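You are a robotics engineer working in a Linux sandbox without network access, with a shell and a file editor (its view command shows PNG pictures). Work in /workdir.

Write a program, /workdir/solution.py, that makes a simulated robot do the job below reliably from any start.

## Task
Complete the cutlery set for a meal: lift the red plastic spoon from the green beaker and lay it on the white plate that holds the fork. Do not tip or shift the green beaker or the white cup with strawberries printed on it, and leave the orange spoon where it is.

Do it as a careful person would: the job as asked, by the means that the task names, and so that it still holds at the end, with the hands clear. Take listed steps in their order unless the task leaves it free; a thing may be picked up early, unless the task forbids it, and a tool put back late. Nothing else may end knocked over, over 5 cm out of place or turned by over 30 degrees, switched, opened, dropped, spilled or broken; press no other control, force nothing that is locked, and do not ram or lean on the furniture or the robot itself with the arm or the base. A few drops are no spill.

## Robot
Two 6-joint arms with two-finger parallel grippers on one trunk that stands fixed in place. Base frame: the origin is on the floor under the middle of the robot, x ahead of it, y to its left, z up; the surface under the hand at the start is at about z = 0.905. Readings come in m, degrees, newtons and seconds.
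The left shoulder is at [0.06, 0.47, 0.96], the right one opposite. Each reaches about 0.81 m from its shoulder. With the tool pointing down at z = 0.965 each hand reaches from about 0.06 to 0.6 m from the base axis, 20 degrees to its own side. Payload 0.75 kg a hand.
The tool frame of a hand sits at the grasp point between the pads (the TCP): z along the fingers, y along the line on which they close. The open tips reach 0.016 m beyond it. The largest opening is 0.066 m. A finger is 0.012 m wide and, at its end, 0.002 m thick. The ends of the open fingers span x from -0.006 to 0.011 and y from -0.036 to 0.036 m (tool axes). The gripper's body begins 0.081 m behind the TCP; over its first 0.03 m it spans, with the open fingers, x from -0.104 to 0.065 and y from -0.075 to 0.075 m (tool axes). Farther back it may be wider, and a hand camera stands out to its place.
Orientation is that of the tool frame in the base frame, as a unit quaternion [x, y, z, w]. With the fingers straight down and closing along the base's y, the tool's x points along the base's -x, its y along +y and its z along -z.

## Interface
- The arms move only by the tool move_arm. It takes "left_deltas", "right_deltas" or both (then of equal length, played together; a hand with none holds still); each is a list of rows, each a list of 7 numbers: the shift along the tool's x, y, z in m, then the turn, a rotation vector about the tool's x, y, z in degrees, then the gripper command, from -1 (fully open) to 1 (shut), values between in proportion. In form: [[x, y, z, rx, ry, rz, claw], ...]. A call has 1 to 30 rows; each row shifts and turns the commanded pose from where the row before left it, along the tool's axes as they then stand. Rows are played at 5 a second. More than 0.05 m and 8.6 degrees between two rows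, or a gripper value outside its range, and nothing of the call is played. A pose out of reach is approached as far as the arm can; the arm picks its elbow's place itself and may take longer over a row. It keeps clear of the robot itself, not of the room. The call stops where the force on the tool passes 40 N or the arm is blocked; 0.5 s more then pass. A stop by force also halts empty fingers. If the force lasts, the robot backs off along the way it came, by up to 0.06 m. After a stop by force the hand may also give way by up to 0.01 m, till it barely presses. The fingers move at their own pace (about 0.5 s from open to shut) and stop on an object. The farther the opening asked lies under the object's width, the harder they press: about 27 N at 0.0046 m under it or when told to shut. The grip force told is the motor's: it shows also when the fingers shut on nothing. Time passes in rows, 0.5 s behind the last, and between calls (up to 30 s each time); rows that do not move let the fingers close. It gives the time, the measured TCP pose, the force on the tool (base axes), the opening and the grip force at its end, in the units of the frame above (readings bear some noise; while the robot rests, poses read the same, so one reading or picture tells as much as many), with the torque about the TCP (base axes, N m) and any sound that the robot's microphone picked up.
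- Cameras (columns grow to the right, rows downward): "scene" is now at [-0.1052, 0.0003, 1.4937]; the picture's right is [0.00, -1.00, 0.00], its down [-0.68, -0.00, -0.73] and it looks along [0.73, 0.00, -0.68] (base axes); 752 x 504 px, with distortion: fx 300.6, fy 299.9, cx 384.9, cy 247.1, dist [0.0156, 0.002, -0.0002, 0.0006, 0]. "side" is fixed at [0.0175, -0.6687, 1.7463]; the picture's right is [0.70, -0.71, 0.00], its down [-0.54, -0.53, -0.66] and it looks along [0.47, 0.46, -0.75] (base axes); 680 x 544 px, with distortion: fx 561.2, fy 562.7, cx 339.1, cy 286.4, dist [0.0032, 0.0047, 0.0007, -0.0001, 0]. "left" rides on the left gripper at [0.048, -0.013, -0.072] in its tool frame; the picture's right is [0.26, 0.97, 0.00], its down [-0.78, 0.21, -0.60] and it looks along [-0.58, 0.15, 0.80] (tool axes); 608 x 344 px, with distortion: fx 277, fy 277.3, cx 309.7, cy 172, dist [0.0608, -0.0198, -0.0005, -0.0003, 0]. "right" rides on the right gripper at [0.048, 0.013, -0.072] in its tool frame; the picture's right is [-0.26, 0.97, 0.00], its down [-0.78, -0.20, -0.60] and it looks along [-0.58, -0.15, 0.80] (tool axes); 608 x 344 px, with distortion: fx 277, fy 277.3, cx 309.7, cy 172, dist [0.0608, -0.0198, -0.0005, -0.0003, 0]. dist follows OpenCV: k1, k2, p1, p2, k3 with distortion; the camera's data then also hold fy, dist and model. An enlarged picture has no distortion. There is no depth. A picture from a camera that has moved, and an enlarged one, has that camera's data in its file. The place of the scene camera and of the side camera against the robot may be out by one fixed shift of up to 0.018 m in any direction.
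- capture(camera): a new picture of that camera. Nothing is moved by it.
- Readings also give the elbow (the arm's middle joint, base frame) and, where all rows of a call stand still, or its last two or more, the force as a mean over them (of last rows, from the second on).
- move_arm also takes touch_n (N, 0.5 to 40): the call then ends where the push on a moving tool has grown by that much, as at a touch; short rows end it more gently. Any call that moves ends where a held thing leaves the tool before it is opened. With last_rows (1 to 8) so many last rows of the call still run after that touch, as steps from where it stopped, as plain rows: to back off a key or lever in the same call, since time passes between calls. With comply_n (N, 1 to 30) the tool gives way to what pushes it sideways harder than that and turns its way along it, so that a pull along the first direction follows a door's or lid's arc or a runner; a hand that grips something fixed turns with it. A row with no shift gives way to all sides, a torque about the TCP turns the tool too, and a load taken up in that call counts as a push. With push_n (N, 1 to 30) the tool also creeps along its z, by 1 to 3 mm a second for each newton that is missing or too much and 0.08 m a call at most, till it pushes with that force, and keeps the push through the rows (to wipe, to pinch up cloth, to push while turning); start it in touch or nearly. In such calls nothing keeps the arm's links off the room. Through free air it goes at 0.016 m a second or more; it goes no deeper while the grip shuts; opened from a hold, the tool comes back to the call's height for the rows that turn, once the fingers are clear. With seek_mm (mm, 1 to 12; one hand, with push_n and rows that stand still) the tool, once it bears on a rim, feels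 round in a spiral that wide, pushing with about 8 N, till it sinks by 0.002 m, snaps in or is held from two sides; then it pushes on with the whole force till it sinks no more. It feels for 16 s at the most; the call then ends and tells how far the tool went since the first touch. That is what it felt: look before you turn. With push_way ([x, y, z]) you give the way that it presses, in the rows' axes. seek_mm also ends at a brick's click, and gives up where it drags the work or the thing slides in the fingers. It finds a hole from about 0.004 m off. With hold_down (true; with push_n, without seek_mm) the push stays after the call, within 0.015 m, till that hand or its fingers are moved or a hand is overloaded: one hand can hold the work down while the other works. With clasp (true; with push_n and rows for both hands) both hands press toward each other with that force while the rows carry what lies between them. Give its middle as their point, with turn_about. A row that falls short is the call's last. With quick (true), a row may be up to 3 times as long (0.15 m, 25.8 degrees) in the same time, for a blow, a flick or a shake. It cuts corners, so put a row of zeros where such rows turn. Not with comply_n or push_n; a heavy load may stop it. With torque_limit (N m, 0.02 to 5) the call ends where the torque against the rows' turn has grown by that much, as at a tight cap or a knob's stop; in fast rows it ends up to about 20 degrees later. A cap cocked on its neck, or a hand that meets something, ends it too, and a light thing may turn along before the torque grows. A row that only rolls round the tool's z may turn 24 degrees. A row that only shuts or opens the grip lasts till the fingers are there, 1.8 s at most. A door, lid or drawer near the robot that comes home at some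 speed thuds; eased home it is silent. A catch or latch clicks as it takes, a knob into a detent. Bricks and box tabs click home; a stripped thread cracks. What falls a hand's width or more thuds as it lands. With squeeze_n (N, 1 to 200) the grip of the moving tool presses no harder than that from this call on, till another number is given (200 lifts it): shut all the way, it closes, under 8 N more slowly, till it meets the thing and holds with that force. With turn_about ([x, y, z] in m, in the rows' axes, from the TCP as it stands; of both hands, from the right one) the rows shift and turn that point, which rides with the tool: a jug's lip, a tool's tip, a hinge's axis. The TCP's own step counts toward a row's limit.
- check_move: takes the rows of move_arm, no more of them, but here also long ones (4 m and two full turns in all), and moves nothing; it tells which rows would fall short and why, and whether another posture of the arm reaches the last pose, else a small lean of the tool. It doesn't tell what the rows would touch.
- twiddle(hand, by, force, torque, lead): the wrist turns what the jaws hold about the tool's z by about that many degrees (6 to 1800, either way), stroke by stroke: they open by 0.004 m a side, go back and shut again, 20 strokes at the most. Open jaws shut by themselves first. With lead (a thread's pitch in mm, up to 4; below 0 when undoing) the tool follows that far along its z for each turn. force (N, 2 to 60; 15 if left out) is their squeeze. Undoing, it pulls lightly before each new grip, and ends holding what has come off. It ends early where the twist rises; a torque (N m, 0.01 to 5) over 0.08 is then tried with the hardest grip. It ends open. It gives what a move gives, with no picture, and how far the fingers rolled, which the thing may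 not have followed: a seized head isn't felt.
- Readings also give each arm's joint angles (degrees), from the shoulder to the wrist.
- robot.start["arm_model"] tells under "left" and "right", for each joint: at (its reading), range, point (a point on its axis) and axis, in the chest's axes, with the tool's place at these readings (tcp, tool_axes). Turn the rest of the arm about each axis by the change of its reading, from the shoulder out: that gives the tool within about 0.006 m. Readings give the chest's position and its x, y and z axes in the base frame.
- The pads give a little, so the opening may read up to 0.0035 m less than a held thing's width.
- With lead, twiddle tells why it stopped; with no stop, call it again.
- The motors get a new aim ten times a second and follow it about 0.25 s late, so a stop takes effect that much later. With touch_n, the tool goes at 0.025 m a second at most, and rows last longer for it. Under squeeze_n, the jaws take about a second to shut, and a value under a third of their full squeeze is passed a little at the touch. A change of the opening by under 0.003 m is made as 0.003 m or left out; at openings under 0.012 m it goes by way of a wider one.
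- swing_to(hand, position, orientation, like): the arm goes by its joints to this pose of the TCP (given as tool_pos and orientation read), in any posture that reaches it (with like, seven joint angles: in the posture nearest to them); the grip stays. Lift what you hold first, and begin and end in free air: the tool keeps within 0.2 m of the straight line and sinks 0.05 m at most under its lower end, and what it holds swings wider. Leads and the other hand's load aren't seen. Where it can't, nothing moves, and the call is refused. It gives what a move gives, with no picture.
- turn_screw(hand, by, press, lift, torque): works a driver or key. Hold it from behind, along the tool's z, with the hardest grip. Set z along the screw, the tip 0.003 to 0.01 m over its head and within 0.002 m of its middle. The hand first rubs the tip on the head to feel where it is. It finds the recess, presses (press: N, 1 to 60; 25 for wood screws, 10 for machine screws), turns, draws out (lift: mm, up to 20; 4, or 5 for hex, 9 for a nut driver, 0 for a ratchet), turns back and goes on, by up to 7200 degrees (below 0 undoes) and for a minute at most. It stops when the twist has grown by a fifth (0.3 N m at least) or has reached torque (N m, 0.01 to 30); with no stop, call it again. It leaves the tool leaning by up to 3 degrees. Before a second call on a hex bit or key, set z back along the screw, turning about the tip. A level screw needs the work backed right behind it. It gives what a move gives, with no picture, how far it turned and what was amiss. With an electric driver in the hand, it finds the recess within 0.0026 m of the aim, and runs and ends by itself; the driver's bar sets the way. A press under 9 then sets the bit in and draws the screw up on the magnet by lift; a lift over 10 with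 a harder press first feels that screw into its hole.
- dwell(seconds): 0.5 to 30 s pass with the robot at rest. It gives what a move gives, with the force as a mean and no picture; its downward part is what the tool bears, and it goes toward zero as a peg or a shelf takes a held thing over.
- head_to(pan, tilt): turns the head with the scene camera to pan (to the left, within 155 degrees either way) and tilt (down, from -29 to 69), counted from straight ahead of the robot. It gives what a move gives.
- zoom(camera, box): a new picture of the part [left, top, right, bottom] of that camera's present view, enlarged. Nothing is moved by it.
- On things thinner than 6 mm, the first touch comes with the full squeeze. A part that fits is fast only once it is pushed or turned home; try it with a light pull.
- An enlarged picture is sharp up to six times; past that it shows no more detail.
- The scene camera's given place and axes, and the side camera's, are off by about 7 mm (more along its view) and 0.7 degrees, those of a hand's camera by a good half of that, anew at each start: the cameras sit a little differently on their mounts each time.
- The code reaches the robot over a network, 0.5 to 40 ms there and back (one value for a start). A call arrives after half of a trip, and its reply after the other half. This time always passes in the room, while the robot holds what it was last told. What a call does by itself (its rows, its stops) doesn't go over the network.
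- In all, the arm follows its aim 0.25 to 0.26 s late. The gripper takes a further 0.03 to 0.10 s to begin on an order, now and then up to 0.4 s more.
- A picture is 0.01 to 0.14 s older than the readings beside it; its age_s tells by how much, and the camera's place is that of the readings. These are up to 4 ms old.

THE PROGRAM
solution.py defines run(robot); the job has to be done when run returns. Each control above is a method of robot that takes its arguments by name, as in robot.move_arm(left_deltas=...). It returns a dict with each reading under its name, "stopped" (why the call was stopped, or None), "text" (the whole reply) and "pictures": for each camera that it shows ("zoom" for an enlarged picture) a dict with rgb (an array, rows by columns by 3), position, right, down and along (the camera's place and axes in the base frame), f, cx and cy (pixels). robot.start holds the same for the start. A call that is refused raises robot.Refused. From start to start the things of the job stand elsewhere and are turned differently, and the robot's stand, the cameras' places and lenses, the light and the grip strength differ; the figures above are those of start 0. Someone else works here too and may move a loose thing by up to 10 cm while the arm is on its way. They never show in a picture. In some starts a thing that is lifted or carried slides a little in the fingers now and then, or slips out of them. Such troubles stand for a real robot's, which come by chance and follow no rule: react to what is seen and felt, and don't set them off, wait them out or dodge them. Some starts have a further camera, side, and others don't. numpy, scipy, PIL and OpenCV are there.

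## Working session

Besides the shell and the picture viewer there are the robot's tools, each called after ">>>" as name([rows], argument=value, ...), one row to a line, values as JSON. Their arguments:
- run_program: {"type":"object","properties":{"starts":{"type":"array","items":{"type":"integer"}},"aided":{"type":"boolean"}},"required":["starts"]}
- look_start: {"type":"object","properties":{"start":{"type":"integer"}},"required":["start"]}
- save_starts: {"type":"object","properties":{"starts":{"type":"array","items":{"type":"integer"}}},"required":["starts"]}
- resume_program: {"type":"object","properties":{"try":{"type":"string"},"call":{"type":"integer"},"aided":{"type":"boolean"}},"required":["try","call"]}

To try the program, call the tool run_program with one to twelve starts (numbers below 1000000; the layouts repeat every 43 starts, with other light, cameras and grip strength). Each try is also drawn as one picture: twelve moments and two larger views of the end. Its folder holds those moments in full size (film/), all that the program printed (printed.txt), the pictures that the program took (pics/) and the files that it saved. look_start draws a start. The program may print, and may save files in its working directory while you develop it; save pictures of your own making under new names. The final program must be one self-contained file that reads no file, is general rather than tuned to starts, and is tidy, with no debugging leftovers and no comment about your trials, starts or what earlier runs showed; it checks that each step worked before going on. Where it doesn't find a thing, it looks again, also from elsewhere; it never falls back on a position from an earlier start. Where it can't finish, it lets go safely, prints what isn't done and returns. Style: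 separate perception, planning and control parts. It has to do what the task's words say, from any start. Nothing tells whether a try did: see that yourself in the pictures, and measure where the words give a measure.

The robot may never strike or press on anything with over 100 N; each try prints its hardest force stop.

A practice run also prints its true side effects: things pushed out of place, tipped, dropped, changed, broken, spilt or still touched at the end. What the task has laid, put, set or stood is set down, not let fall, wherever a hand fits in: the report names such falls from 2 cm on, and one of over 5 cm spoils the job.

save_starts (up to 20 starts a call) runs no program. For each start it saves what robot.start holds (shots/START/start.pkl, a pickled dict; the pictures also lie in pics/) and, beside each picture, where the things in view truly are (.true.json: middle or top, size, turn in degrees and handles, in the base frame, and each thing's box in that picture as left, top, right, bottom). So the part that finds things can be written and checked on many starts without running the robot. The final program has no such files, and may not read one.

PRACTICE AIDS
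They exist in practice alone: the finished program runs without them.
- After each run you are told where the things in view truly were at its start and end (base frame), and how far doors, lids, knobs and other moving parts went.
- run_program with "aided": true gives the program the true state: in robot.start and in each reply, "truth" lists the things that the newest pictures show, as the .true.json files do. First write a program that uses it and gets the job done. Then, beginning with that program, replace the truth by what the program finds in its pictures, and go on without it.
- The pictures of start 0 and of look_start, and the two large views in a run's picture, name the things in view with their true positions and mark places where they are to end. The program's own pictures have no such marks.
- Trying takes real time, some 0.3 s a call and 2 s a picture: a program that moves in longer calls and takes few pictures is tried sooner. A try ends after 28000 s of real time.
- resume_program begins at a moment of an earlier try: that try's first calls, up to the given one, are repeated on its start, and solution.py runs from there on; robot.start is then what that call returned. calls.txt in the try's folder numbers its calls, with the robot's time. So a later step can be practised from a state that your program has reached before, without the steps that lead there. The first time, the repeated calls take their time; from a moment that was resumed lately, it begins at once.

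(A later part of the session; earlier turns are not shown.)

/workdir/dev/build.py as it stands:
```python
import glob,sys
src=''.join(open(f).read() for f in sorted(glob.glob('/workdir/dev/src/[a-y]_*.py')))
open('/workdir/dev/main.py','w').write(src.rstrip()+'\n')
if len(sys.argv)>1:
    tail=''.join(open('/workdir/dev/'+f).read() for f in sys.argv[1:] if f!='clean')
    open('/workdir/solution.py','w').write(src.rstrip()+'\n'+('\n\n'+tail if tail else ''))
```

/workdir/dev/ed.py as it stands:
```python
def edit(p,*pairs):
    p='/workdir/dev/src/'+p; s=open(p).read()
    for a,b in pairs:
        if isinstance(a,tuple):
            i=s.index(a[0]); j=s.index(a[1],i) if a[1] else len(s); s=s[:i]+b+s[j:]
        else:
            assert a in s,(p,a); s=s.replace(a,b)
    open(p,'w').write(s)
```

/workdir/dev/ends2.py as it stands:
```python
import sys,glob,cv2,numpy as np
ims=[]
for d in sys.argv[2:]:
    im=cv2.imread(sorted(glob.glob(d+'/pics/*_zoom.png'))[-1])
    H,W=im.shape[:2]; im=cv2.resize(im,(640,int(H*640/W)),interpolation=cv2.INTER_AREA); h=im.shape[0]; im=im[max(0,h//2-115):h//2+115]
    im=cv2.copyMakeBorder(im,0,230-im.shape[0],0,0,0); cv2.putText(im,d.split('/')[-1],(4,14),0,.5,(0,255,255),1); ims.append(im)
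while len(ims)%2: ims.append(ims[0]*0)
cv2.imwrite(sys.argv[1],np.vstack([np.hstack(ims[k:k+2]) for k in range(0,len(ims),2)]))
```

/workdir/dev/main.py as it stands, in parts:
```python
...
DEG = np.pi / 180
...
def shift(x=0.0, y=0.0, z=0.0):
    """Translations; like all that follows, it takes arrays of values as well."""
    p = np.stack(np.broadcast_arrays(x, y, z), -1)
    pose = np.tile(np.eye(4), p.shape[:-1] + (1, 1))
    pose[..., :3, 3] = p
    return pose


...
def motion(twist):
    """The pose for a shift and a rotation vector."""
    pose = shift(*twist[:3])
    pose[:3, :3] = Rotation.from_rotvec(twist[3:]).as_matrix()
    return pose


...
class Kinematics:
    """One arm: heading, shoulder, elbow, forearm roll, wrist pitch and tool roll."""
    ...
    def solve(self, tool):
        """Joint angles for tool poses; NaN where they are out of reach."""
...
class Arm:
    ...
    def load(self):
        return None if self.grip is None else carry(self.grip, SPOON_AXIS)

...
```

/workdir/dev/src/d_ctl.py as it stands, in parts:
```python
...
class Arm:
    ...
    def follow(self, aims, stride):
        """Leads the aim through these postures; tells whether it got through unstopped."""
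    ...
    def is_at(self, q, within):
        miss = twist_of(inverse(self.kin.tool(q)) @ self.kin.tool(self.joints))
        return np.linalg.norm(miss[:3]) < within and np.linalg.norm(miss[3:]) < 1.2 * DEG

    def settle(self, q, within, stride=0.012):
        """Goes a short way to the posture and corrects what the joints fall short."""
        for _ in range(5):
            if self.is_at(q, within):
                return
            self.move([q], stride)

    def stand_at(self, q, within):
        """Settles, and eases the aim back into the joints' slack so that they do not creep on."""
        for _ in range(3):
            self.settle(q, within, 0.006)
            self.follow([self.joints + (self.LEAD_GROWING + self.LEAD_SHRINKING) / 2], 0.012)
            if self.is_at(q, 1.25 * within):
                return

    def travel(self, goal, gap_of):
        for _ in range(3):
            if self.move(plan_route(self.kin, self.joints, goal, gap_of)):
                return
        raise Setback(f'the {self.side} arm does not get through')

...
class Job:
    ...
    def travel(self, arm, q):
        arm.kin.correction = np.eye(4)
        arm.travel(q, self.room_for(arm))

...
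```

```bash
cd /workdir && cat > dev/t44.py <<'EOF'
import sys,pickle,numpy as np
sys.path.insert(0,'dev'); from main import *
np.set_printoptions(suppress=True,precision=1,linewidth=200,floatmode='fixed',sign=' ')
for d in sys.argv[1:]:
    s,L=pickle.load(open(d+'/log.pkl','rb')); i=[i for i,(n,k,r) in enumerate(L) if k.get('squeeze_n')==4][0]
    side='left' if 'left_deltas' in L[i][1] else 'right'; K=Kinematics(side); last=max(j for j in range(i) if L[j][0]=='capture')
    aim=None; print(d)
    for j,(n,k,r) in enumerate(L[:i+2]):
        if n=='swing_to' and k['hand']==side:
            aim=shift(*k['position']); aim[:3,:3]=Rotation.from_quat(k['orientation']).as_matrix()
        if n=='move_arm' and side+'_deltas' in k:
            for row in k[side+'_deltas']: aim=aim@motion(np.r_[row[:3],np.array(row[3:6])*DEG])
            if j>=last-1:
                q=np.delete(r[side+'_joint angles'],2)*K.mirror
                print(f" {r['time_s']:5.1f} rows{len(k[side+'_deltas']):2d}",np.array(r[side+'_tool_pos'])*1000,q,'lag',K.solve(aim)/DEG-q)
EOF
OMP_NUM_THREADS=1 python3 dev/t44.py runs/036_start546 runs/036_start558 runs/036_start532
```

```text
runs/036_start546
  26.5 rows 4 [ 508.6   34.6  998.9] [-32.6  49.7  33.0 -39.1  81.8  88.9] lag [ 0.2 -3.3 -0.2 -0.4 -0.1  0.3]
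  27.9 rows 2 [ 508.4   34.8  998.6] [-32.6  49.3  33.7 -39.1  81.4  89.4] lag [-0.1 -3.1  0.4 -0.6 -0.3  0.5]
  29.6 rows 6 [ 506.9   34.0  990.4] [-32.7  49.3  35.3 -39.6  80.7  90.3] lag [-0.1 -0.3 -0.9 -0.4  0.3 -0.3]
  30.5 rows 2 [ 507.7   34.6  994.5] [-32.7  49.5  34.0 -39.2  81.3  89.6] lag [-0.0 -0.3 -0.8 -0.2  0.2 -0.4]
  31.2 rows 1 [ 507.9   34.4  995.3] [-32.7  49.6  33.6 -39.1  81.6  89.4] lag [ 0.0 -1.6  0.0 -0.1 -0.3  0.2]
  35.1 rows 8 [ 509.4   34.8  991.0] [-32.7  49.6  34.4 -38.9  80.9  89.7] lag [ 0.0 -1.6 -0.8 -0.3  0.4 -0.1]
  36.2 rows 3 [ 508.1   35.0  994.3] [-32.7  49.6  33.8 -38.9  81.5  89.7] lag [ 0.0 -1.6 -0.2 -0.3 -0.2 -0.1]
runs/036_start558
  24.9 rows 4 [ 555.0  -72.6 1000.7] [  48.8   40.9   49.8  -37.7   64.6 -114.6] lag [-0.2 -0.1 -0.4 -0.3 -0.1  0.3]
  26.0 rows 2 [555.3 -71.7 997.5] [  48.7   41.1   49.8  -37.4   64.5 -113.8] lag [-0.1 -0.0 -1.1 -0.2 -0.1 -0.2]
  27.0 rows 2 [556.7 -69.7 998.1] [  48.7   41.6   48.9  -37.4   64.5 -114.6] lag [-0.1 -0.4 -0.6 -0.3 -0.1  0.1]
  28.3 rows 4 [557.0 -70.6 998.8] [  48.7   41.6   48.8  -37.5   64.6 -114.5] lag [-0.1 -2.8  0.6 -0.4 -0.2  0.3]
  29.0 rows 1 [557.0 -70.7 999.0] [  48.7   41.6   48.8  -37.5   64.7 -114.4] lag [-0.0 -1.5 -0.3  0.0 -0.1 -0.1]
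  33.2 rows 8 [ 556.9  -70.2 1001.7] [  48.7   41.6   48.2  -37.2   65.1 -114.9] lag [-0.0 -1.5  0.3 -0.3 -0.5  0.4]
  34.3 rows 3 [ 557.3  -69.5 1001.3] [  48.7   41.6   48.3  -37.2   64.7 -114.6] lag [-0.0 -1.5  0.2 -0.3 -0.1  0.1]
runs/036_start532
  23.4 rows 9 [ 517.4  -26.2 1003.5] [-48.2  40.8  48.6   3.8  48.6 -20.8] lag [ 0.1 -0.7  0.5  0.3 -0.7 -0.6]
  24.5 rows 2 [519.2 -26.5 997.2] [-48.2  41.3  48.7   4.3  48.2 -21.7] lag [ 0.1 -0.7  0.6  0.2 -0.8 -0.2]
  26.0 rows 5 [518.8 -26.9 997.0] [-48.2  41.4  48.7   4.0  48.1 -21.2] lag [ 0.1 -2.7  0.6  0.2 -0.7 -0.1]
  26.9 rows 2 [518.8 -26.8 997.0] [-48.2  41.3  48.7   4.0  48.1 -21.1] lag [ 0.1 -2.9  0.7  0.3 -0.7 -0.3]
  27.9 rows 2 [518.4 -26.0 995.9] [-48.1  41.3  48.9   4.0  48.1 -21.1] lag [-0.0 -3.0  0.5  0.5 -0.6 -0.4]
  29.0 rows 3 [ 521.2  -26.5 1003.8] [-48.1  41.3  47.9   4.7  48.3 -21.6] lag [-0.2 -3.2  0.1 -0.0 -0.8 -0.1]
  29.9 rows 2 [ 521.1  -26.8 1009.1] [-48.1  41.2  47.0   4.5  49.0 -21.5] lag [ 0.0 -1.4  0.6  0.2 -0.7 -0.1]
  31.4 rows 5 [518.7 -26.7 997.2] [-48.2  41.2  48.9   4.1  48.0 -21.3] lag [-0.1 -2.5  0.4  0.1 -0.5  0.0]
  32.5 rows 3 [ 519.3  -26.7 1006.3] [-48.2  41.2  47.4   4.1  49.3 -21.2] lag [-0.1 -2.6  0.6  0.1 -1.0 -0.1]
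  33.6 rows 3 [518.5 -26.8 996.7] [-48.3  41.2  49.1   4.4  47.7 -21.5] lag [ 0.0 -2.6  0.3 -0.1 -0.6  0.2]
  34.6 rows 2 [ 518.1  -27.0 1005.3] [-48.3  41.2  47.5   4.3  49.3 -21.4] lag [ 0.1 -2.7  0.5 -0.2 -1.0  0.3]
  35.5 rows 2 [ 518.2  -27.3 1000.9] [-48.3  41.2  48.5   4.2  48.3 -21.3] lag [ 0.2 -2.8  0.8 -0.2 -1.2  0.3]
  36.2 rows 1 [517.6 -26.8 998.0] [-48.3  41.2  48.9   4.1  48.2 -21.3] lag [ 0.0 -1.4 -0.7  0.1  0.1  0.0]
  37.3 rows 3 [ 518.9  -28.0 1006.0] [-48.3  41.1  47.7   4.1  48.6 -21.3] lag [ 0.1 -2.4  0.3  0.2 -0.3  0.0]
  38.4 rows 3 [ 518.7  -26.7 1000.7] [-48.2  41.1  48.6   4.1  48.2 -21.2] lag [ 0.1 -2.4  0.4  0.2 -0.4 -0.1]
  39.2 rows 1 [ 518.6  -26.5 1001.0] [-48.2  41.1  48.5   4.1  48.4 -21.2] lag [ 0.0 -1.4 -0.2 -0.0 -0.2  0.0]
  43.2 rows 8 [ 517.9  -27.0 1001.9] [-48.2  41.1  48.3   4.0  48.6 -21.3] lag [ 0.0 -1.4 -0.0  0.1 -0.4  0.1]
  44.3 rows 3 [ 518.2  -27.5 1002.4] [-48.2  41.1  48.3   4.0  48.4 -21.3] lag [ 0.0 -1.4 -0.0  0.1 -0.2  0.1]
```

```bash
cd /workdir && cat > /tmp/e4.py <<'EOF'
import sys; sys.path.insert(0,'dev')
from ed import edit
edit('d_ctl.py',(("    def stand_at(self, q, within):","    def travel(self, goal, gap_of):"),
'''    def stand_at(self, q, within):
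        """Settles, and rests with the aim amid the joints' slack, so that they do not creep on."""
        resting = q + (self.LEAD_GROWING + self.LEAD_SHRINKING) / 2
        for _ in range(2):
            self.settle(q, within, 0.006)
            self.follow([resting] * 3, 0.012)
            if self.is_at(q, 1.5 * within):
                return

'''))
EOF
python3 /tmp/e4.py && python3 dev/build.py clean && cp solution.py dev/final_v2.py && diff dev/final_v1.py solution.py; awk 'length>110{print FNR": "length}' solution.py; python3 -m pyflakes solution.py 2>/dev/null
```

```text
897c897,898
<         height = np.where(self.x < HANDLE_X[0], 0.0065, 0.0025 * np.abs(np.sin(self.roll)))
---
>         # The handle's thin edges are taken deep: the very fingertips would squeeze them out.
>         height = np.where(self.x < HANDLE_X[0], 0.0065, -0.0015 + 0.004 * np.abs(np.sin(self.roll)))
1213a1215,1218
>     def is_at(self, q, within):
>         miss = twist_of(inverse(self.kin.tool(q)) @ self.kin.tool(self.joints))
>         return np.linalg.norm(miss[:3]) < within and np.linalg.norm(miss[3:]) < 1.2 * DEG
> 
1217,1218c1222
<             miss = twist_of(inverse(self.kin.tool(q)) @ self.kin.tool(self.joints))
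<             if np.linalg.norm(miss[:3]) < within and np.linalg.norm(miss[3:]) < 1.2 * DEG:
---
>             if self.is_at(q, within):
1221a1226,1234
>     def stand_at(self, q, within):
>         """Settles, and rests with the aim amid the joints' slack, so that they do not creep on."""
>         resting = q + (self.LEAD_GROWING + self.LEAD_SHRINKING) / 2
>         for _ in range(2):
>             self.settle(q, within, 0.006)
>             self.follow([resting] * 3, 0.012)
>             if self.is_at(q, 1.5 * within):
>                 return
> 
1439c1452
<                 approach(0, 0.002, 0.006)
---
>                 arm.stand_at(arm.posture_for(things[0].pose @ grasp.tool()), 0.0016)
1476c1489,1490
<         reached = carry(inverse(arm.kin.correction), [scene.spoon.place])[0]
---
>         # Only by the beaker is the spoon's place sure enough to tell the survey's error.
>         reached = carry(inverse(arm.kin.correction), [scene.spoon.place])[0] if scene.by_beaker else surveyed
```

>>> run_program(starts=[644,645,646,647,648,649,650,651,652,653,654,655])

```text
start 644: the program ran to its end; ended at 106 s after 75 calls; force stops 0; side effects: none; picture: runs/037_start644/film.png
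truly, at the start (base frame, m): baby spoon middle [0.532, -0.072, 0.993], turned 84.0 degrees; dinner plate middle [0.56, 0.15, 0.914], turned 90.0 degrees; green beaker middle [0.495, -0.068, 0.948], turned 84.0 degrees; strawberry print pot middle [0.526, -0.243, 0.955], turned -88.0 degrees; used green bowl middle [0.29, -0.86, 0.936], turned 130.0 degrees; fork middle [0.524, 0.198, 0.919], turned 89.0 degrees; dishwasher power button middle [0.162, -0.74, 0.771], slid to -0.0 (shut 0.0, open 0.002); blender speed dial middle [0.22, -0.997, 0.99], turned to 0.0 degrees (shut 0.0, open 120.0); dishwasher program dial middle [0.102, -0.731, 0.777], turned to 0.0 degrees (shut 0.0, open 240.0); used side plate middle [0.04, -0.9, 0.914], turned 130.0 degrees
truly, at the end (base frame, m): baby spoon middle [0.563, 0.131, 0.913], turned -91.0 degrees; dinner plate middle [0.56, 0.15, 0.914], turned 90.0 degrees; green beaker middle [0.495, -0.068, 0.948], turned 84.0 degrees; strawberry print pot middle [0.526, -0.243, 0.955], turned -88.0 degrees; baby spoon middle [0.498, -0.244, 0.977], turned -88.0 degrees; fork middle [0.524, 0.198, 0.919], turned 89.0 degrees; used green bowl middle [0.29, -0.86, 0.936], turned 130.0 degrees
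truly, parts that move: dishwasher power button slides from 0 (shut) to 2 (open) mm: -0 at the start, -0 to -0 on the way, -0 at the end; blender speed dial turns from 0 (shut) to 120 (open) degrees: 0 at the start, 0 to 0 on the way, 0 at the end; dishwasher program dial turns from 0 (shut) to 240 (open) degrees: 0 at the start, 0 to 0 on the way, 0 at the end; inner bench cabinet drawer slides from 0 (shut) to 380 (open) mm: 0 at the start, 0 to 0 on the way, 0 at the end; thermometer power button slides from 0 (shut) to 3 (open) mm: -0 at the start, -0 to -0 on the way, -0 at the end; top end bench drawer slides from 0 (shut) to 380 (open) mm: 0 at the start, 0 to 0 on the way, 0 at the end; dial turns from 0 (shut) to 355 (open) degrees: 0 at the start, 0 to 0 on the way, 0 at the end
The red spoon lies on the plate.

start 645: the program ran to its end; ended at 111 s after 80 calls; force stops 0; side effects: none; picture: runs/037_start645/film.png
truly, at the start (base frame, m): baby spoon middle [0.542, -0.077, 0.993], turned 100.0 degrees; dinner plate middle [0.61, 0.2, 0.914], turned 90.0 degrees; green beaker middle [0.506, -0.084, 0.948], turned 100.0 degrees; strawberry print pot middle [0.587, -0.281, 0.955], turned -137.0 degrees; used green bowl middle [0.34, -0.81, 0.936], turned 130.0 degrees; blender speed dial middle [0.27, -0.947, 0.99], turned to 0.0 degrees (shut 0.0, open 120.0); fork middle [0.574, 0.248, 0.919], turned 89.0 degrees; dishwasher power button middle [0.212, -0.69, 0.771], slid to -0.0 (shut 0.0, open 0.002); used side plate middle [0.09, -0.85, 0.914], turned 130.0 degrees; dishwasher program dial middle [0.152, -0.681, 0.777], turned to 0.0 degrees (shut 0.0, open 240.0); blender middle [0.27, -1.04, 0.98], turned -180.0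 degrees
truly, at the end (base frame, m): baby spoon middle [0.607, 0.183, 0.913], turned -92.0 degrees; dinner plate middle [0.61, 0.2, 0.914], turned 90.0 degrees; green beaker middle [0.506, -0.084, 0.948], turned 100.0 degrees; strawberry print pot middle [0.587, -0.281, 0.955], turned -137.0 degrees; used green bowl middle [0.34, -0.81, 0.936], turned 130.0 degrees; baby spoon middle [0.568, -0.26, 0.977], turned -137.0 degrees; fork middle [0.574, 0.248, 0.919], turned 89.0 degrees; dishwasher power button middle [0.212, -0.69, 0.771], slid to -0.0 (shut 0.0, open 0.002); dishwasher program dial middle [0.152, -0.681, 0.777], turned to 0.0 degrees (shut 0.0, open 240.0)
truly, parts that move: blender speed dial turns from 0 (shut) to 120 (open) degrees: 0 at the start, 0 to 0 on the way, 0 at the end; dishwasher power button slides from 0 (shut) to 2 (open) mm: -0 at the start, -0 to -0 on the way, -0 at the end; dishwasher program dial turns from 0 (shut) to 240 (open) degrees: 0 at the start, 0 to 0 on the way, 0 at the end; inner bench cabinet drawer slides from 0 (shut) to 380 (open) mm: 0 at the start, 0 to 0 on the way, 0 at the end; thermometer power button slides from 0 (shut) to 3 (open) mm: -0 at the start, -0 to -0 on the way, -0 at the end; top end bench drawer slides from 0 (shut) to 380 (open) mm: 0 at the start, 0 to 0 on the way, 0 at the end; dial turns from 0 (shut) to 355 (open) degrees: 0 at the start, 0 to 0 on the way, 0 at the end
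The red spoon lies on the plate.

start 646: the program ran to its end; ended at 97 s after 70 calls; force stops 0; side effects: none; picture: runs/037_start646/film.png
truly, at the start (base frame, m): baby spoon middle [0.642, -0.113, 0.993], turned 9.0 degrees; dinner plate middle [0.61, 0.15, 0.914], turned 90.0 degrees; green beaker middle [0.636, -0.076, 0.948], turned 9.0 degrees; strawberry print pot middle [0.613, -0.348, 0.955], turned -159.0 degrees; used green bowl middle [0.34, -0.86, 0.936], turned 130.0 degrees; dishwasher power button middle [0.212, -0.74, 0.771], slid to -0.0 (shut 0.0, open 0.002); fork middle [0.574, 0.198, 0.919], turned 89.0 degrees; dishwasher program dial middle [0.152, -0.731, 0.777], turned to 0.0 degrees (shut 0.0, open 240.0)
truly, at the end (base frame, m): baby spoon middle [0.626, 0.137, 0.915], turned 91.0 degrees; dinner plate middle [0.61, 0.15, 0.914], turned 90.0 degrees; green beaker middle [0.636, -0.076, 0.948], turned 9.0 degrees; strawberry print pot middle [0.613, -0.348, 0.955], turned -159.0 degrees; baby spoon middle [0.603, -0.322, 0.977], turned -159.0 degrees; used green bowl middle [0.34, -0.86, 0.936], turned 130.0 degrees
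truly, parts that move: dishwasher power button slides from 0 (shut) to 2 (open) mm: -0 at the start, -0 to -0 on the way, -0 at the end; dishwasher program dial turns from 0 (shut) to 240 (open) degrees: 0 at the start, 0 to 0 on the way, 0 at the end; inner bench cabinet drawer slides from 0 (shut) to 380 (open) mm: 0 at the start, 0 to 0 on the way, 0 at the end; thermometer power button slides from 0 (shut) to 3 (open) mm: -0 at the start, -0 to -0 on the way, -0 at the end; top end bench drawer slides from 0 (shut) to 380 (open) mm: 0 at the start, 0 to 0 on the way, 0 at the end; dial turns from 0 (shut) to 355 (open) degrees: 0 at the start, 0 to 0 on the way, 0 at the end; label maker print button slides from 0 (shut) to 3 (open) mm: -0 at the start, -0 to -0 on the way, -0 at the end
The red spoon lies on the plate.

start 647: the program ran to its end; ended at 67 s after 59 calls; force stops 0; side effects: none; picture: runs/037_start647/film.png
truly, at the start (base frame, m): baby spoon middle [0.45, 0.029, 0.993], turned 178.0 degrees; dinner plate middle [0.56, 0.2, 0.914], turned 90.0 degrees; green beaker middle [0.449, -0.008, 0.948], turned 178.0 degrees; strawberry print pot middle [0.524, -0.157, 0.955], turned 176.0 degrees; baby spoon middle [0.526, -0.129, 0.977], turned 176.0 degrees; fork middle [0.524, 0.248, 0.919], turned 89.0 degrees
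truly, at the end (base frame, m): baby spoon middle [0.56, 0.185, 0.913], turned -92.0 degrees; dinner plate middle [0.56, 0.2, 0.914], turned 90.0 degrees; green beaker middle [0.449, -0.008, 0.948], turned 178.0 degrees; strawberry print pot middle [0.524, -0.157, 0.955], turned 176.0 degrees; used green bowl middle [0.29, -0.81, 0.936], turned 130.0 degrees; fork middle [0.524, 0.248, 0.919], turned 89.0 degrees; dishwasher power button middle [0.162, -0.69, 0.771], slid to -0.0 (shut 0.0, open 0.002); dishwasher program dial middle [0.102, -0.681, 0.777], turned to 0.0 degrees (shut 0.0, open 240.0)
truly, parts that move: dishwasher power button slides from 0 (shut) to 2 (open) mm: -0 at the start, -0 to -0 on the way, -0 at the end; dishwasher program dial turns from 0 (shut) to 240 (open) degrees: 0 at the start, 0 to 0 on the way, 0 at the end; thermometer power button slides from 0 (shut) to 3 (open) mm: -0 at the start, -0 to -0 on the way, -0 at the end; top end bench drawer slides from 0 (shut) to 380 (open) mm: 0 at the start, 0 to 0 on the way, 0 at the end; dial turns from 0 (shut) to 355 (open) degrees: 0 at the start, 0 to 0 on the way, 0 at the end
The red spoon lies on the plate.

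start 648: the program ran to its end; ended at 71 s after 57 calls; force stops 0; side effects: none; picture: runs/037_start648/film.png
truly, at the start (base frame, m): baby spoon middle [0.489, 0.018, 0.993], turned 112.0 degrees; dinner plate middle [0.56, 0.2, 0.914], turned 90.0 degrees; green beaker middle [0.455, 0.004, 0.948], turned 112.0 degrees; strawberry print pot middle [0.601, -0.309, 0.955], turned -13.0 degrees; fork middle [0.524, 0.248, 0.919], turned 89.0 degrees; baby spoon middle [0.594, -0.336, 0.977], turned -14.0 degrees
truly, at the end (base frame, m): baby spoon middle [0.565, 0.188, 0.913], turned 91.0 degrees; dinner plate middle [0.56, 0.2, 0.914], turned 90.0 degrees; green beaker middle [0.455, 0.004, 0.948], turned 112.0 degrees; strawberry print pot middle [0.601, -0.309, 0.955], turned -13.0 degrees; baby spoon middle [0.594, -0.336, 0.977], turned -14.0 degrees; used green bowl middle [0.29, -0.81, 0.936], turned 130.0 degrees; fork middle [0.524, 0.248, 0.919], turned 89.0 degrees; dishwasher power button middle [0.162, -0.69, 0.771], slid to -0.0 (shut 0.0, open 0.002); dishwasher program dial middle [0.102, -0.681, 0.777], turned to 0.0 degrees (shut 0.0, open 240.0)
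truly, parts that move: dishwasher power button slides from 0 (shut) to 2 (open) mm: -0 at the start, -0 to -0 on the way, -0 at the end; dishwasher program dial turns from 0 (shut) to 240 (open) degrees: 0 at the start, 0 to 0 on the way, 0 at the end; thermometer power button slides from 0 (shut) to 3 (open) mm: -0 at the start, -0 to -0 on the way, -0 at the end; dial turns from 0 (shut) to 355 (open) degrees: 0 at the start, 0 to 0 on the way, 0 at the end; top end bench drawer slides from 0 (shut) to 380 (open) mm: 0 at the start, 0 to 0 on the way, 0 at the end
The red spoon lies on the plate.

start 649: the program ran to its end; ended at 116 s after 81 calls; force stops 0; side effects: none; picture: runs/037_start649/film.png
truly, at the start (base frame, m): baby spoon middle [0.537, -0.03, 0.993], turned -61.0 degrees; dinner plate middle [0.56, 0.2, 0.914], turned 90.0 degrees; green beaker middle [0.569, -0.012, 0.948], turned -61.0 degrees; strawberry print pot middle [0.583, -0.172, 0.955], turned 138.0 degrees; used green bowl middle [0.29, -0.81, 0.936], turned 130.0 degrees; fork middle [0.524, 0.248, 0.919], turned 89.0 degrees; batter jug middle [0.756, -0.6, 0.965], turned -100.0 degrees; measuring jug middle [0.742, -0.82, 0.975], turned 150.0 degrees; green sponge middle [0.732, 0.223, 0.92]; probe thermometer middle [0.726, 0.3, 0.913], turned -174.0 degrees; thermometer power button middle [0.717, 0.386, 0.924], slid to -0.0 (shut 0.0, open 0.003)
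truly, at the end (base frame, m): baby spoon middle [0.563, 0.189, 0.912], turned 89.0 degrees; dinner plate middle [0.56, 0.199, 0.914], turned 90.0 degrees; green beaker middle [0.569, -0.012, 0.948], turned -61.0 degrees; strawberry print pot middle [0.583, -0.172, 0.955], turned 138.0 degrees; fork middle [0.525, 0.247, 0.919], turned 89.0 degrees; used green bowl middle [0.29, -0.81, 0.936], turned 130.0 degrees; dishwasher power button middle [0.162, -0.69, 0.771], slid to -0.0 (shut 0.0, open 0.002)
truly, parts that move: thermometer power button slides from 0 (shut) to 3 (open) mm: -0 at the start, -0 to -0 on the way, -0 at the end; dishwasher power button slides from 0 (shut) to 2 (open) mm: -0 at the start, -0 to -0 on the way, -0 at the end; inner bench cabinet drawer slides from 0 (shut) to 380 (open) mm: 0 at the start, 0 to 0 on the way, 0 at the end; top end bench drawer slides from 0 (shut) to 380 (open) mm: 0 at the start, 0 to 0 on the way, 0 at the end; dial turns from 0 (shut) to 355 (open) degrees: 0 at the start, 0 to 0 on the way, 0 at the end
The red spoon lies on the plate.

start 650: the program ran to its end; ended at 116 s after 86 calls; force stops 0; side effects: none; picture: runs/037_start650/film.png
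truly, at the start (base frame, m): baby spoon middle [0.615, -0.045, 0.993], turned 86.0 degrees; dinner plate middle [0.56, 0.15, 0.914], turned 90.0 degrees; green beaker middle [0.578, -0.043, 0.948], turned 86.0 degrees; strawberry print pot middle [0.474, -0.217, 0.955], turned -42.0 degrees; baby spoon middle [0.455, -0.238, 0.977], turned -42.0 degrees; fork middle [0.524, 0.198, 0.919], turned 89.0 degrees
truly, at the end (base frame, m): baby spoon middle [0.558, 0.134, 0.913], turned -92.0 degrees; dinner plate middle [0.56, 0.15, 0.914], turned 90.0 degrees; green beaker middle [0.578, -0.043, 0.948], turned 86.0 degrees; strawberry print pot middle [0.474, -0.217, 0.955], turned -42.0 degrees; baby spoon middle [0.455, -0.238, 0.977], turned -42.0 degrees; fork middle [0.524, 0.198, 0.919], turned 89.0 degrees; used green bowl middle [0.29, -0.86, 0.936], turned 130.0 degrees
truly, parts that move: thermometer power button slides from 0 (shut) to 3 (open) mm: -0 at the start, -0 to -0 on the way, -0 at the end; top end bench drawer slides from 0 (shut) to 380 (open) mm: 0 at the start, 0 to 0 on the way, 0 at the end; dial turns from 0 (shut) to 355 (open) degrees: 0 at the start, 0 to 0 on the way, 0 at the end; label maker print button slides from 0 (shut) to 3 (open) mm: -0 at the start, -0 to -0 on the way, -0 at the end
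The red spoon lies on the plate.

start 651: the program ran to its end; ended at 111 s after 78 calls; force stops 0; side effects: none; picture: runs/037_start651/film.png
truly, at the start (base frame, m): baby spoon middle [0.61, -0.018, 0.993], turned -12.0 degrees; dinner plate middle [0.56, 0.2, 0.914], turned 90.0 degrees; green beaker middle [0.618, 0.018, 0.948], turned -12.0 degrees; strawberry print pot middle [0.562, -0.282, 0.955], turned -114.0 degrees; used green bowl middle [0.29, -0.81, 0.936], turned 130.0 degrees; fork middle [0.524, 0.248, 0.919], turned 89.0 degrees; blender speed dial middle [0.22, -0.947, 0.99], turned to 0.0 degrees (shut 0.0, open 120.0); dishwasher power button middle [0.162, -0.69, 0.771], slid to -0.0 (shut 0.0, open 0.002); blender jug middle [0.195, -1.04, 1.158], turned -180.0 degrees; dishwasher program dial middle [0.102, -0.681, 0.777], turned to 0.0 degrees (shut 0.0, open 240.0); used side plate middle [0.04, -0.85, 0.914], turned 130.0 degrees; blender middle [0.22, -1.04, 0.98], turned -180.0 degrees; batter jug middle [0.756, -0.6, 0.965], turned -100.0 degrees; measuring jug middle [0.742, -0.82, 0.975], turned 150.0 degrees
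truly, at the end (base frame, m): baby spoon middle [0.563, 0.19, 0.912], turned 98.0 degrees; dinner plate middle [0.56, 0.2, 0.914], turned 90.0 degrees; green beaker middle [0.618, 0.018, 0.948], turned -12.0 degrees; strawberry print pot middle [0.562, -0.282, 0.955], turned -114.0 degrees; baby spoon middle [0.536, -0.271, 0.977], turned -114.0 degrees; fork middle [0.524, 0.248, 0.919], turned 89.0 degrees; used green bowl middle [0.29, -0.81, 0.936], turned 130.0 degrees; dishwasher power button middle [0.162, -0.69, 0.771], slid to -0.0 (shut 0.0, open 0.002)
truly, parts that move: blender speed dial turns from 0 (shut) to 120 (open) degrees: 0 at the start, 0 to 0 on the way, 0 at the end; dishwasher power button slides from 0 (shut) to 2 (open) mm: -0 at the start, -0 to -0 on the way, -0 at the end; dishwasher program dial turns from 0 (shut) to 240 (open) degrees: 0 at the start, 0 to 0 on the way, 0 at the end; inner bench cabinet drawer slides from 0 (shut) to 380 (open) mm: 0 at the start, 0 to 0 on the way, 0 at the end; thermometer power button slides from 0 (shut) to 3 (open) mm: -0 at the start, -0 to -0 on the way, -0 at the end; top end bench drawer slides from 0 (shut) to 380 (open) mm: 0 at the start, 0 to 0 on the way, 0 at the end; dial turns from 0 (shut) to 355 (open) degrees: 0 at the start, 0 to 0 on the way, 0 at the end
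The red spoon lies on the plate.

start 652: the program ran to its end; ended at 57 s after 49 calls; force stops 0; side effects: none; picture: runs/037_start652/film.png
truly, at the start (base frame, m): baby spoon middle [0.429, 0.003, 0.993], turned -82.0 degrees; dinner plate middle [0.56, 0.2, 0.914], turned 90.0 degrees; green beaker middle [0.466, 0.008, 0.948], turned -82.0 degrees; strawberry print pot middle [0.537, -0.244, 0.955], turned -55.0 degrees; fork middle [0.524, 0.248, 0.919], turned 89.0 degrees; baby spoon middle [0.514, -0.26, 0.977], turned -55.0 degrees; green sponge middle [0.732, 0.223, 0.92]; probe thermometer middle [0.726, 0.3, 0.913], turned -174.0 degrees; thermometer power button middle [0.717, 0.386, 0.924], slid to -0.0 (shut 0.0, open 0.003)
truly, at the end (base frame, m): baby spoon middle [0.554, 0.176, 0.914], turned -94.0 degrees; dinner plate middle [0.56, 0.2, 0.914], turned 90.0 degrees; green beaker middle [0.466, 0.008, 0.948], turned -82.0 degrees; strawberry print pot middle [0.537, -0.244, 0.955], turned -55.0 degrees; baby spoon middle [0.514, -0.26, 0.977], turned -55.0 degrees; used green bowl middle [0.29, -0.81, 0.936], turned 130.0 degrees; fork middle [0.524, 0.248, 0.919], turned 89.0 degrees; dishwasher power button middle [0.162, -0.69, 0.771], slid to -0.0 (shut 0.0, open 0.002)
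truly, parts that move: thermometer power button slides from 0 (shut) to 3 (open) mm: -0 at the start, -0 to -0 on the way, -0 at the end; dishwasher power button slides from 0 (shut) to 2 (open) mm: -0 at the start, -0 to -0 on the way, -0 at the end; top end bench drawer slides from 0 (shut) to 380 (open) mm: 0 at the start, 0 to 0 on the way, 0 at the end; dial turns from 0 (shut) to 355 (open) degrees: 0 at the start, 0 to 0 on the way, 0 at the end
The red spoon lies on the plate.

start 653: the program ran to its end; ended at 64 s after 47 calls; force stops 0; side effects: none; picture: runs/037_start653/film.png
truly, at the start (base frame, m): baby spoon middle [0.583, -0.012, 0.993], turned -53.0 degrees; dinner plate middle [0.61, 0.25, 0.914], turned 90.0 degrees; green beaker middle [0.613, 0.01, 0.948], turned -53.0 degrees; strawberry print pot middle [0.549, -0.109, 0.955], turned 175.0 degrees; baby spoon middle [0.551, -0.081, 0.977], turned 175.0 degrees; fork middle [0.574, 0.298, 0.919], turned 89.0 degrees
truly, at the end (base frame, m): baby spoon middle [0.612, 0.219, 0.914], turned -84.0 degrees; dinner plate middle [0.61, 0.25, 0.914], turned 90.0 degrees; green beaker middle [0.613, 0.01, 0.948], turned -53.0 degrees; strawberry print pot middle [0.549, -0.109, 0.955], turned 175.0 degrees; used green bowl middle [0.34, -0.76, 0.936], turned 130.0 degrees; fork middle [0.574, 0.298, 0.919], turned 89.0 degrees; dishwasher power button middle [0.212, -0.64, 0.771], slid to -0.0 (shut 0.0, open 0.002); dishwasher program dial middle [0.152, -0.631, 0.777], turned to 0.0 degrees (shut 0.0, open 240.0)
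truly, parts that move: dishwasher program dial turns from 0 (shut) to 240 (open) degrees: 0 at the start, 0 to 0 on the way, 0 at the end; dishwasher power button slides from 0 (shut) to 2 (open) mm: -0 at the start, -0 to -0 on the way, -0 at the end; thermometer power button slides from 0 (shut) to 3 (open) mm: -0 at the start, -0 to -0 on the way, -0 at the end; top end bench drawer slides from 0 (shut) to 380 (open) mm: 0 at the start, 0 to 0 on the way, 0 at the end; dial turns from 0 (shut) to 355 (open) degrees: 0 at the start, 0 to 0 on the way, 0 at the end
The red spoon lies on the plate.

start 654: the program ran to its end; ended at 117 s after 81 calls; force stops 0; side effects: none; picture: runs/037_start654/film.png
truly, at the start (base frame, m): baby spoon middle [0.506, -0.111, 0.993], turned -59.0 degrees; dinner plate middle [0.61, 0.15, 0.914], turned 90.0 degrees; green beaker middle [0.538, -0.092, 0.948], turned -59.0 degrees; strawberry print pot middle [0.638, -0.254, 0.955], turned -55.0 degrees; used green bowl middle [0.34, -0.86, 0.936], turned 130.0 degrees; fork middle [0.574, 0.198, 0.919], turned 89.0 degrees; used side plate middle [0.09, -0.9, 0.914], turned 130.0 degrees; blender jug middle [0.245, -1.09, 1.158], turned -180.0 degrees; blender middle [0.27, -1.09, 0.98], turned -180.0 degrees
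truly, at the end (base frame, m): baby spoon middle [0.609, 0.134, 0.913], turned 85.0 degrees; dinner plate middle [0.61, 0.15, 0.914], turned 90.0 degrees; green beaker middle [0.538, -0.092, 0.948], turned -59.0 degrees; strawberry print pot middle [0.638, -0.254, 0.955], turned -55.0 degrees; baby spoon middle [0.615, -0.27, 0.977], turned -54.0 degrees; used green bowl middle [0.34, -0.86, 0.936], turned 130.0 degrees
truly, parts that move: inner bench cabinet drawer slides from 0 (shut) to 380 (open) mm: 0 at the start, 0 to 0 on the way, 0 at the end; thermometer power button slides from 0 (shut) to 3 (open) mm: -0 at the start, -0 to -0 on the way, -0 at the end; top end bench drawer slides from 0 (shut) to 380 (open) mm: 0 at the start, 0 to 0 on the way, 0 at the end; dial turns from 0 (shut) to 355 (open) degrees: 0 at the start, 0 to 0 on the way, 0 at the end; label maker print button slides from 0 (shut) to 3 (open) mm: -0 at the start, -0 to -0 on the way, -0 at the end
The red spoon lies on the plate.

start 655: the program ran to its end; ended at 60 s after 55 calls; force stops 0; side effects: none; picture: runs/037_start655/film.png
truly, at the start (base frame, m): baby spoon middle [0.624, 0.018, 0.993], turned -95.0 degrees; dinner plate middle [0.56, 0.2, 0.914], turned 90.0 degrees; green beaker middle [0.661, 0.014, 0.948], turned -95.0 degrees; strawberry print pot middle [0.484, -0.112, 0.955], turned -83.0 degrees; baby spoon middle [0.456, -0.115, 0.977], turned -83.0 degrees; fork middle [0.524, 0.248, 0.919], turned 89.0 degrees
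truly, at the end (base frame, m): baby spoon middle [0.565, 0.183, 0.913], turned -86.0 degrees; dinner plate middle [0.56, 0.2, 0.914], turned 90.0 degrees; green beaker middle [0.661, 0.014, 0.948], turned -95.0 degrees; strawberry print pot middle [0.484, -0.112, 0.955], turned -83.0 degrees; fork middle [0.524, 0.248, 0.919], turned 89.0 degrees; used green bowl middle [0.29, -0.81, 0.936], turned 130.0 degrees; dishwasher power button middle [0.162, -0.69, 0.771], slid to -0.0 (shut 0.0, open 0.002); baby spoon middle [0.456, -0.115, 0.977], turned -83.0 degrees; dishwasher program dial middle [0.102, -0.681, 0.777], turned to 0.0 degrees (shut 0.0, open 240.0)
truly, parts that move: dishwasher power button slides from 0 (shut) to 2 (open) mm: -0 at the start, -0 to -0 on the way, -0 at the end; top end bench drawer slides from 0 (shut) to 380 (open) mm: 0 at the start, 0 to 0 on the way, 0 at the end; dial turns from 0 (shut) to 355 (open) degrees: 0 at the start, 0 to 0 on the way, 0 at the end; thermometer power button slides from 0 (shut) to 3 (open) mm: -0 at the start, -0 to -0 on the way, -0 at the end; dishwasher program dial turns from 0 (shut) to 240 (open) degrees: 0 at the start, 0 to 0 on the way, 0 at the end
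The red spoon lies on the plate.
```

```bash
cd /workdir && python3 dev/ends2.py /tmp/e.png runs/037_start6* && python3 -c "
import cv2; im=cv2.imread('/tmp/e.png'); cv2.imwrite('dev/m1.png',cv2.resize(im,None,fx=.75,fy=.75,interpolation=cv2.INTER_AREA))"
```

```text
(no output)
```

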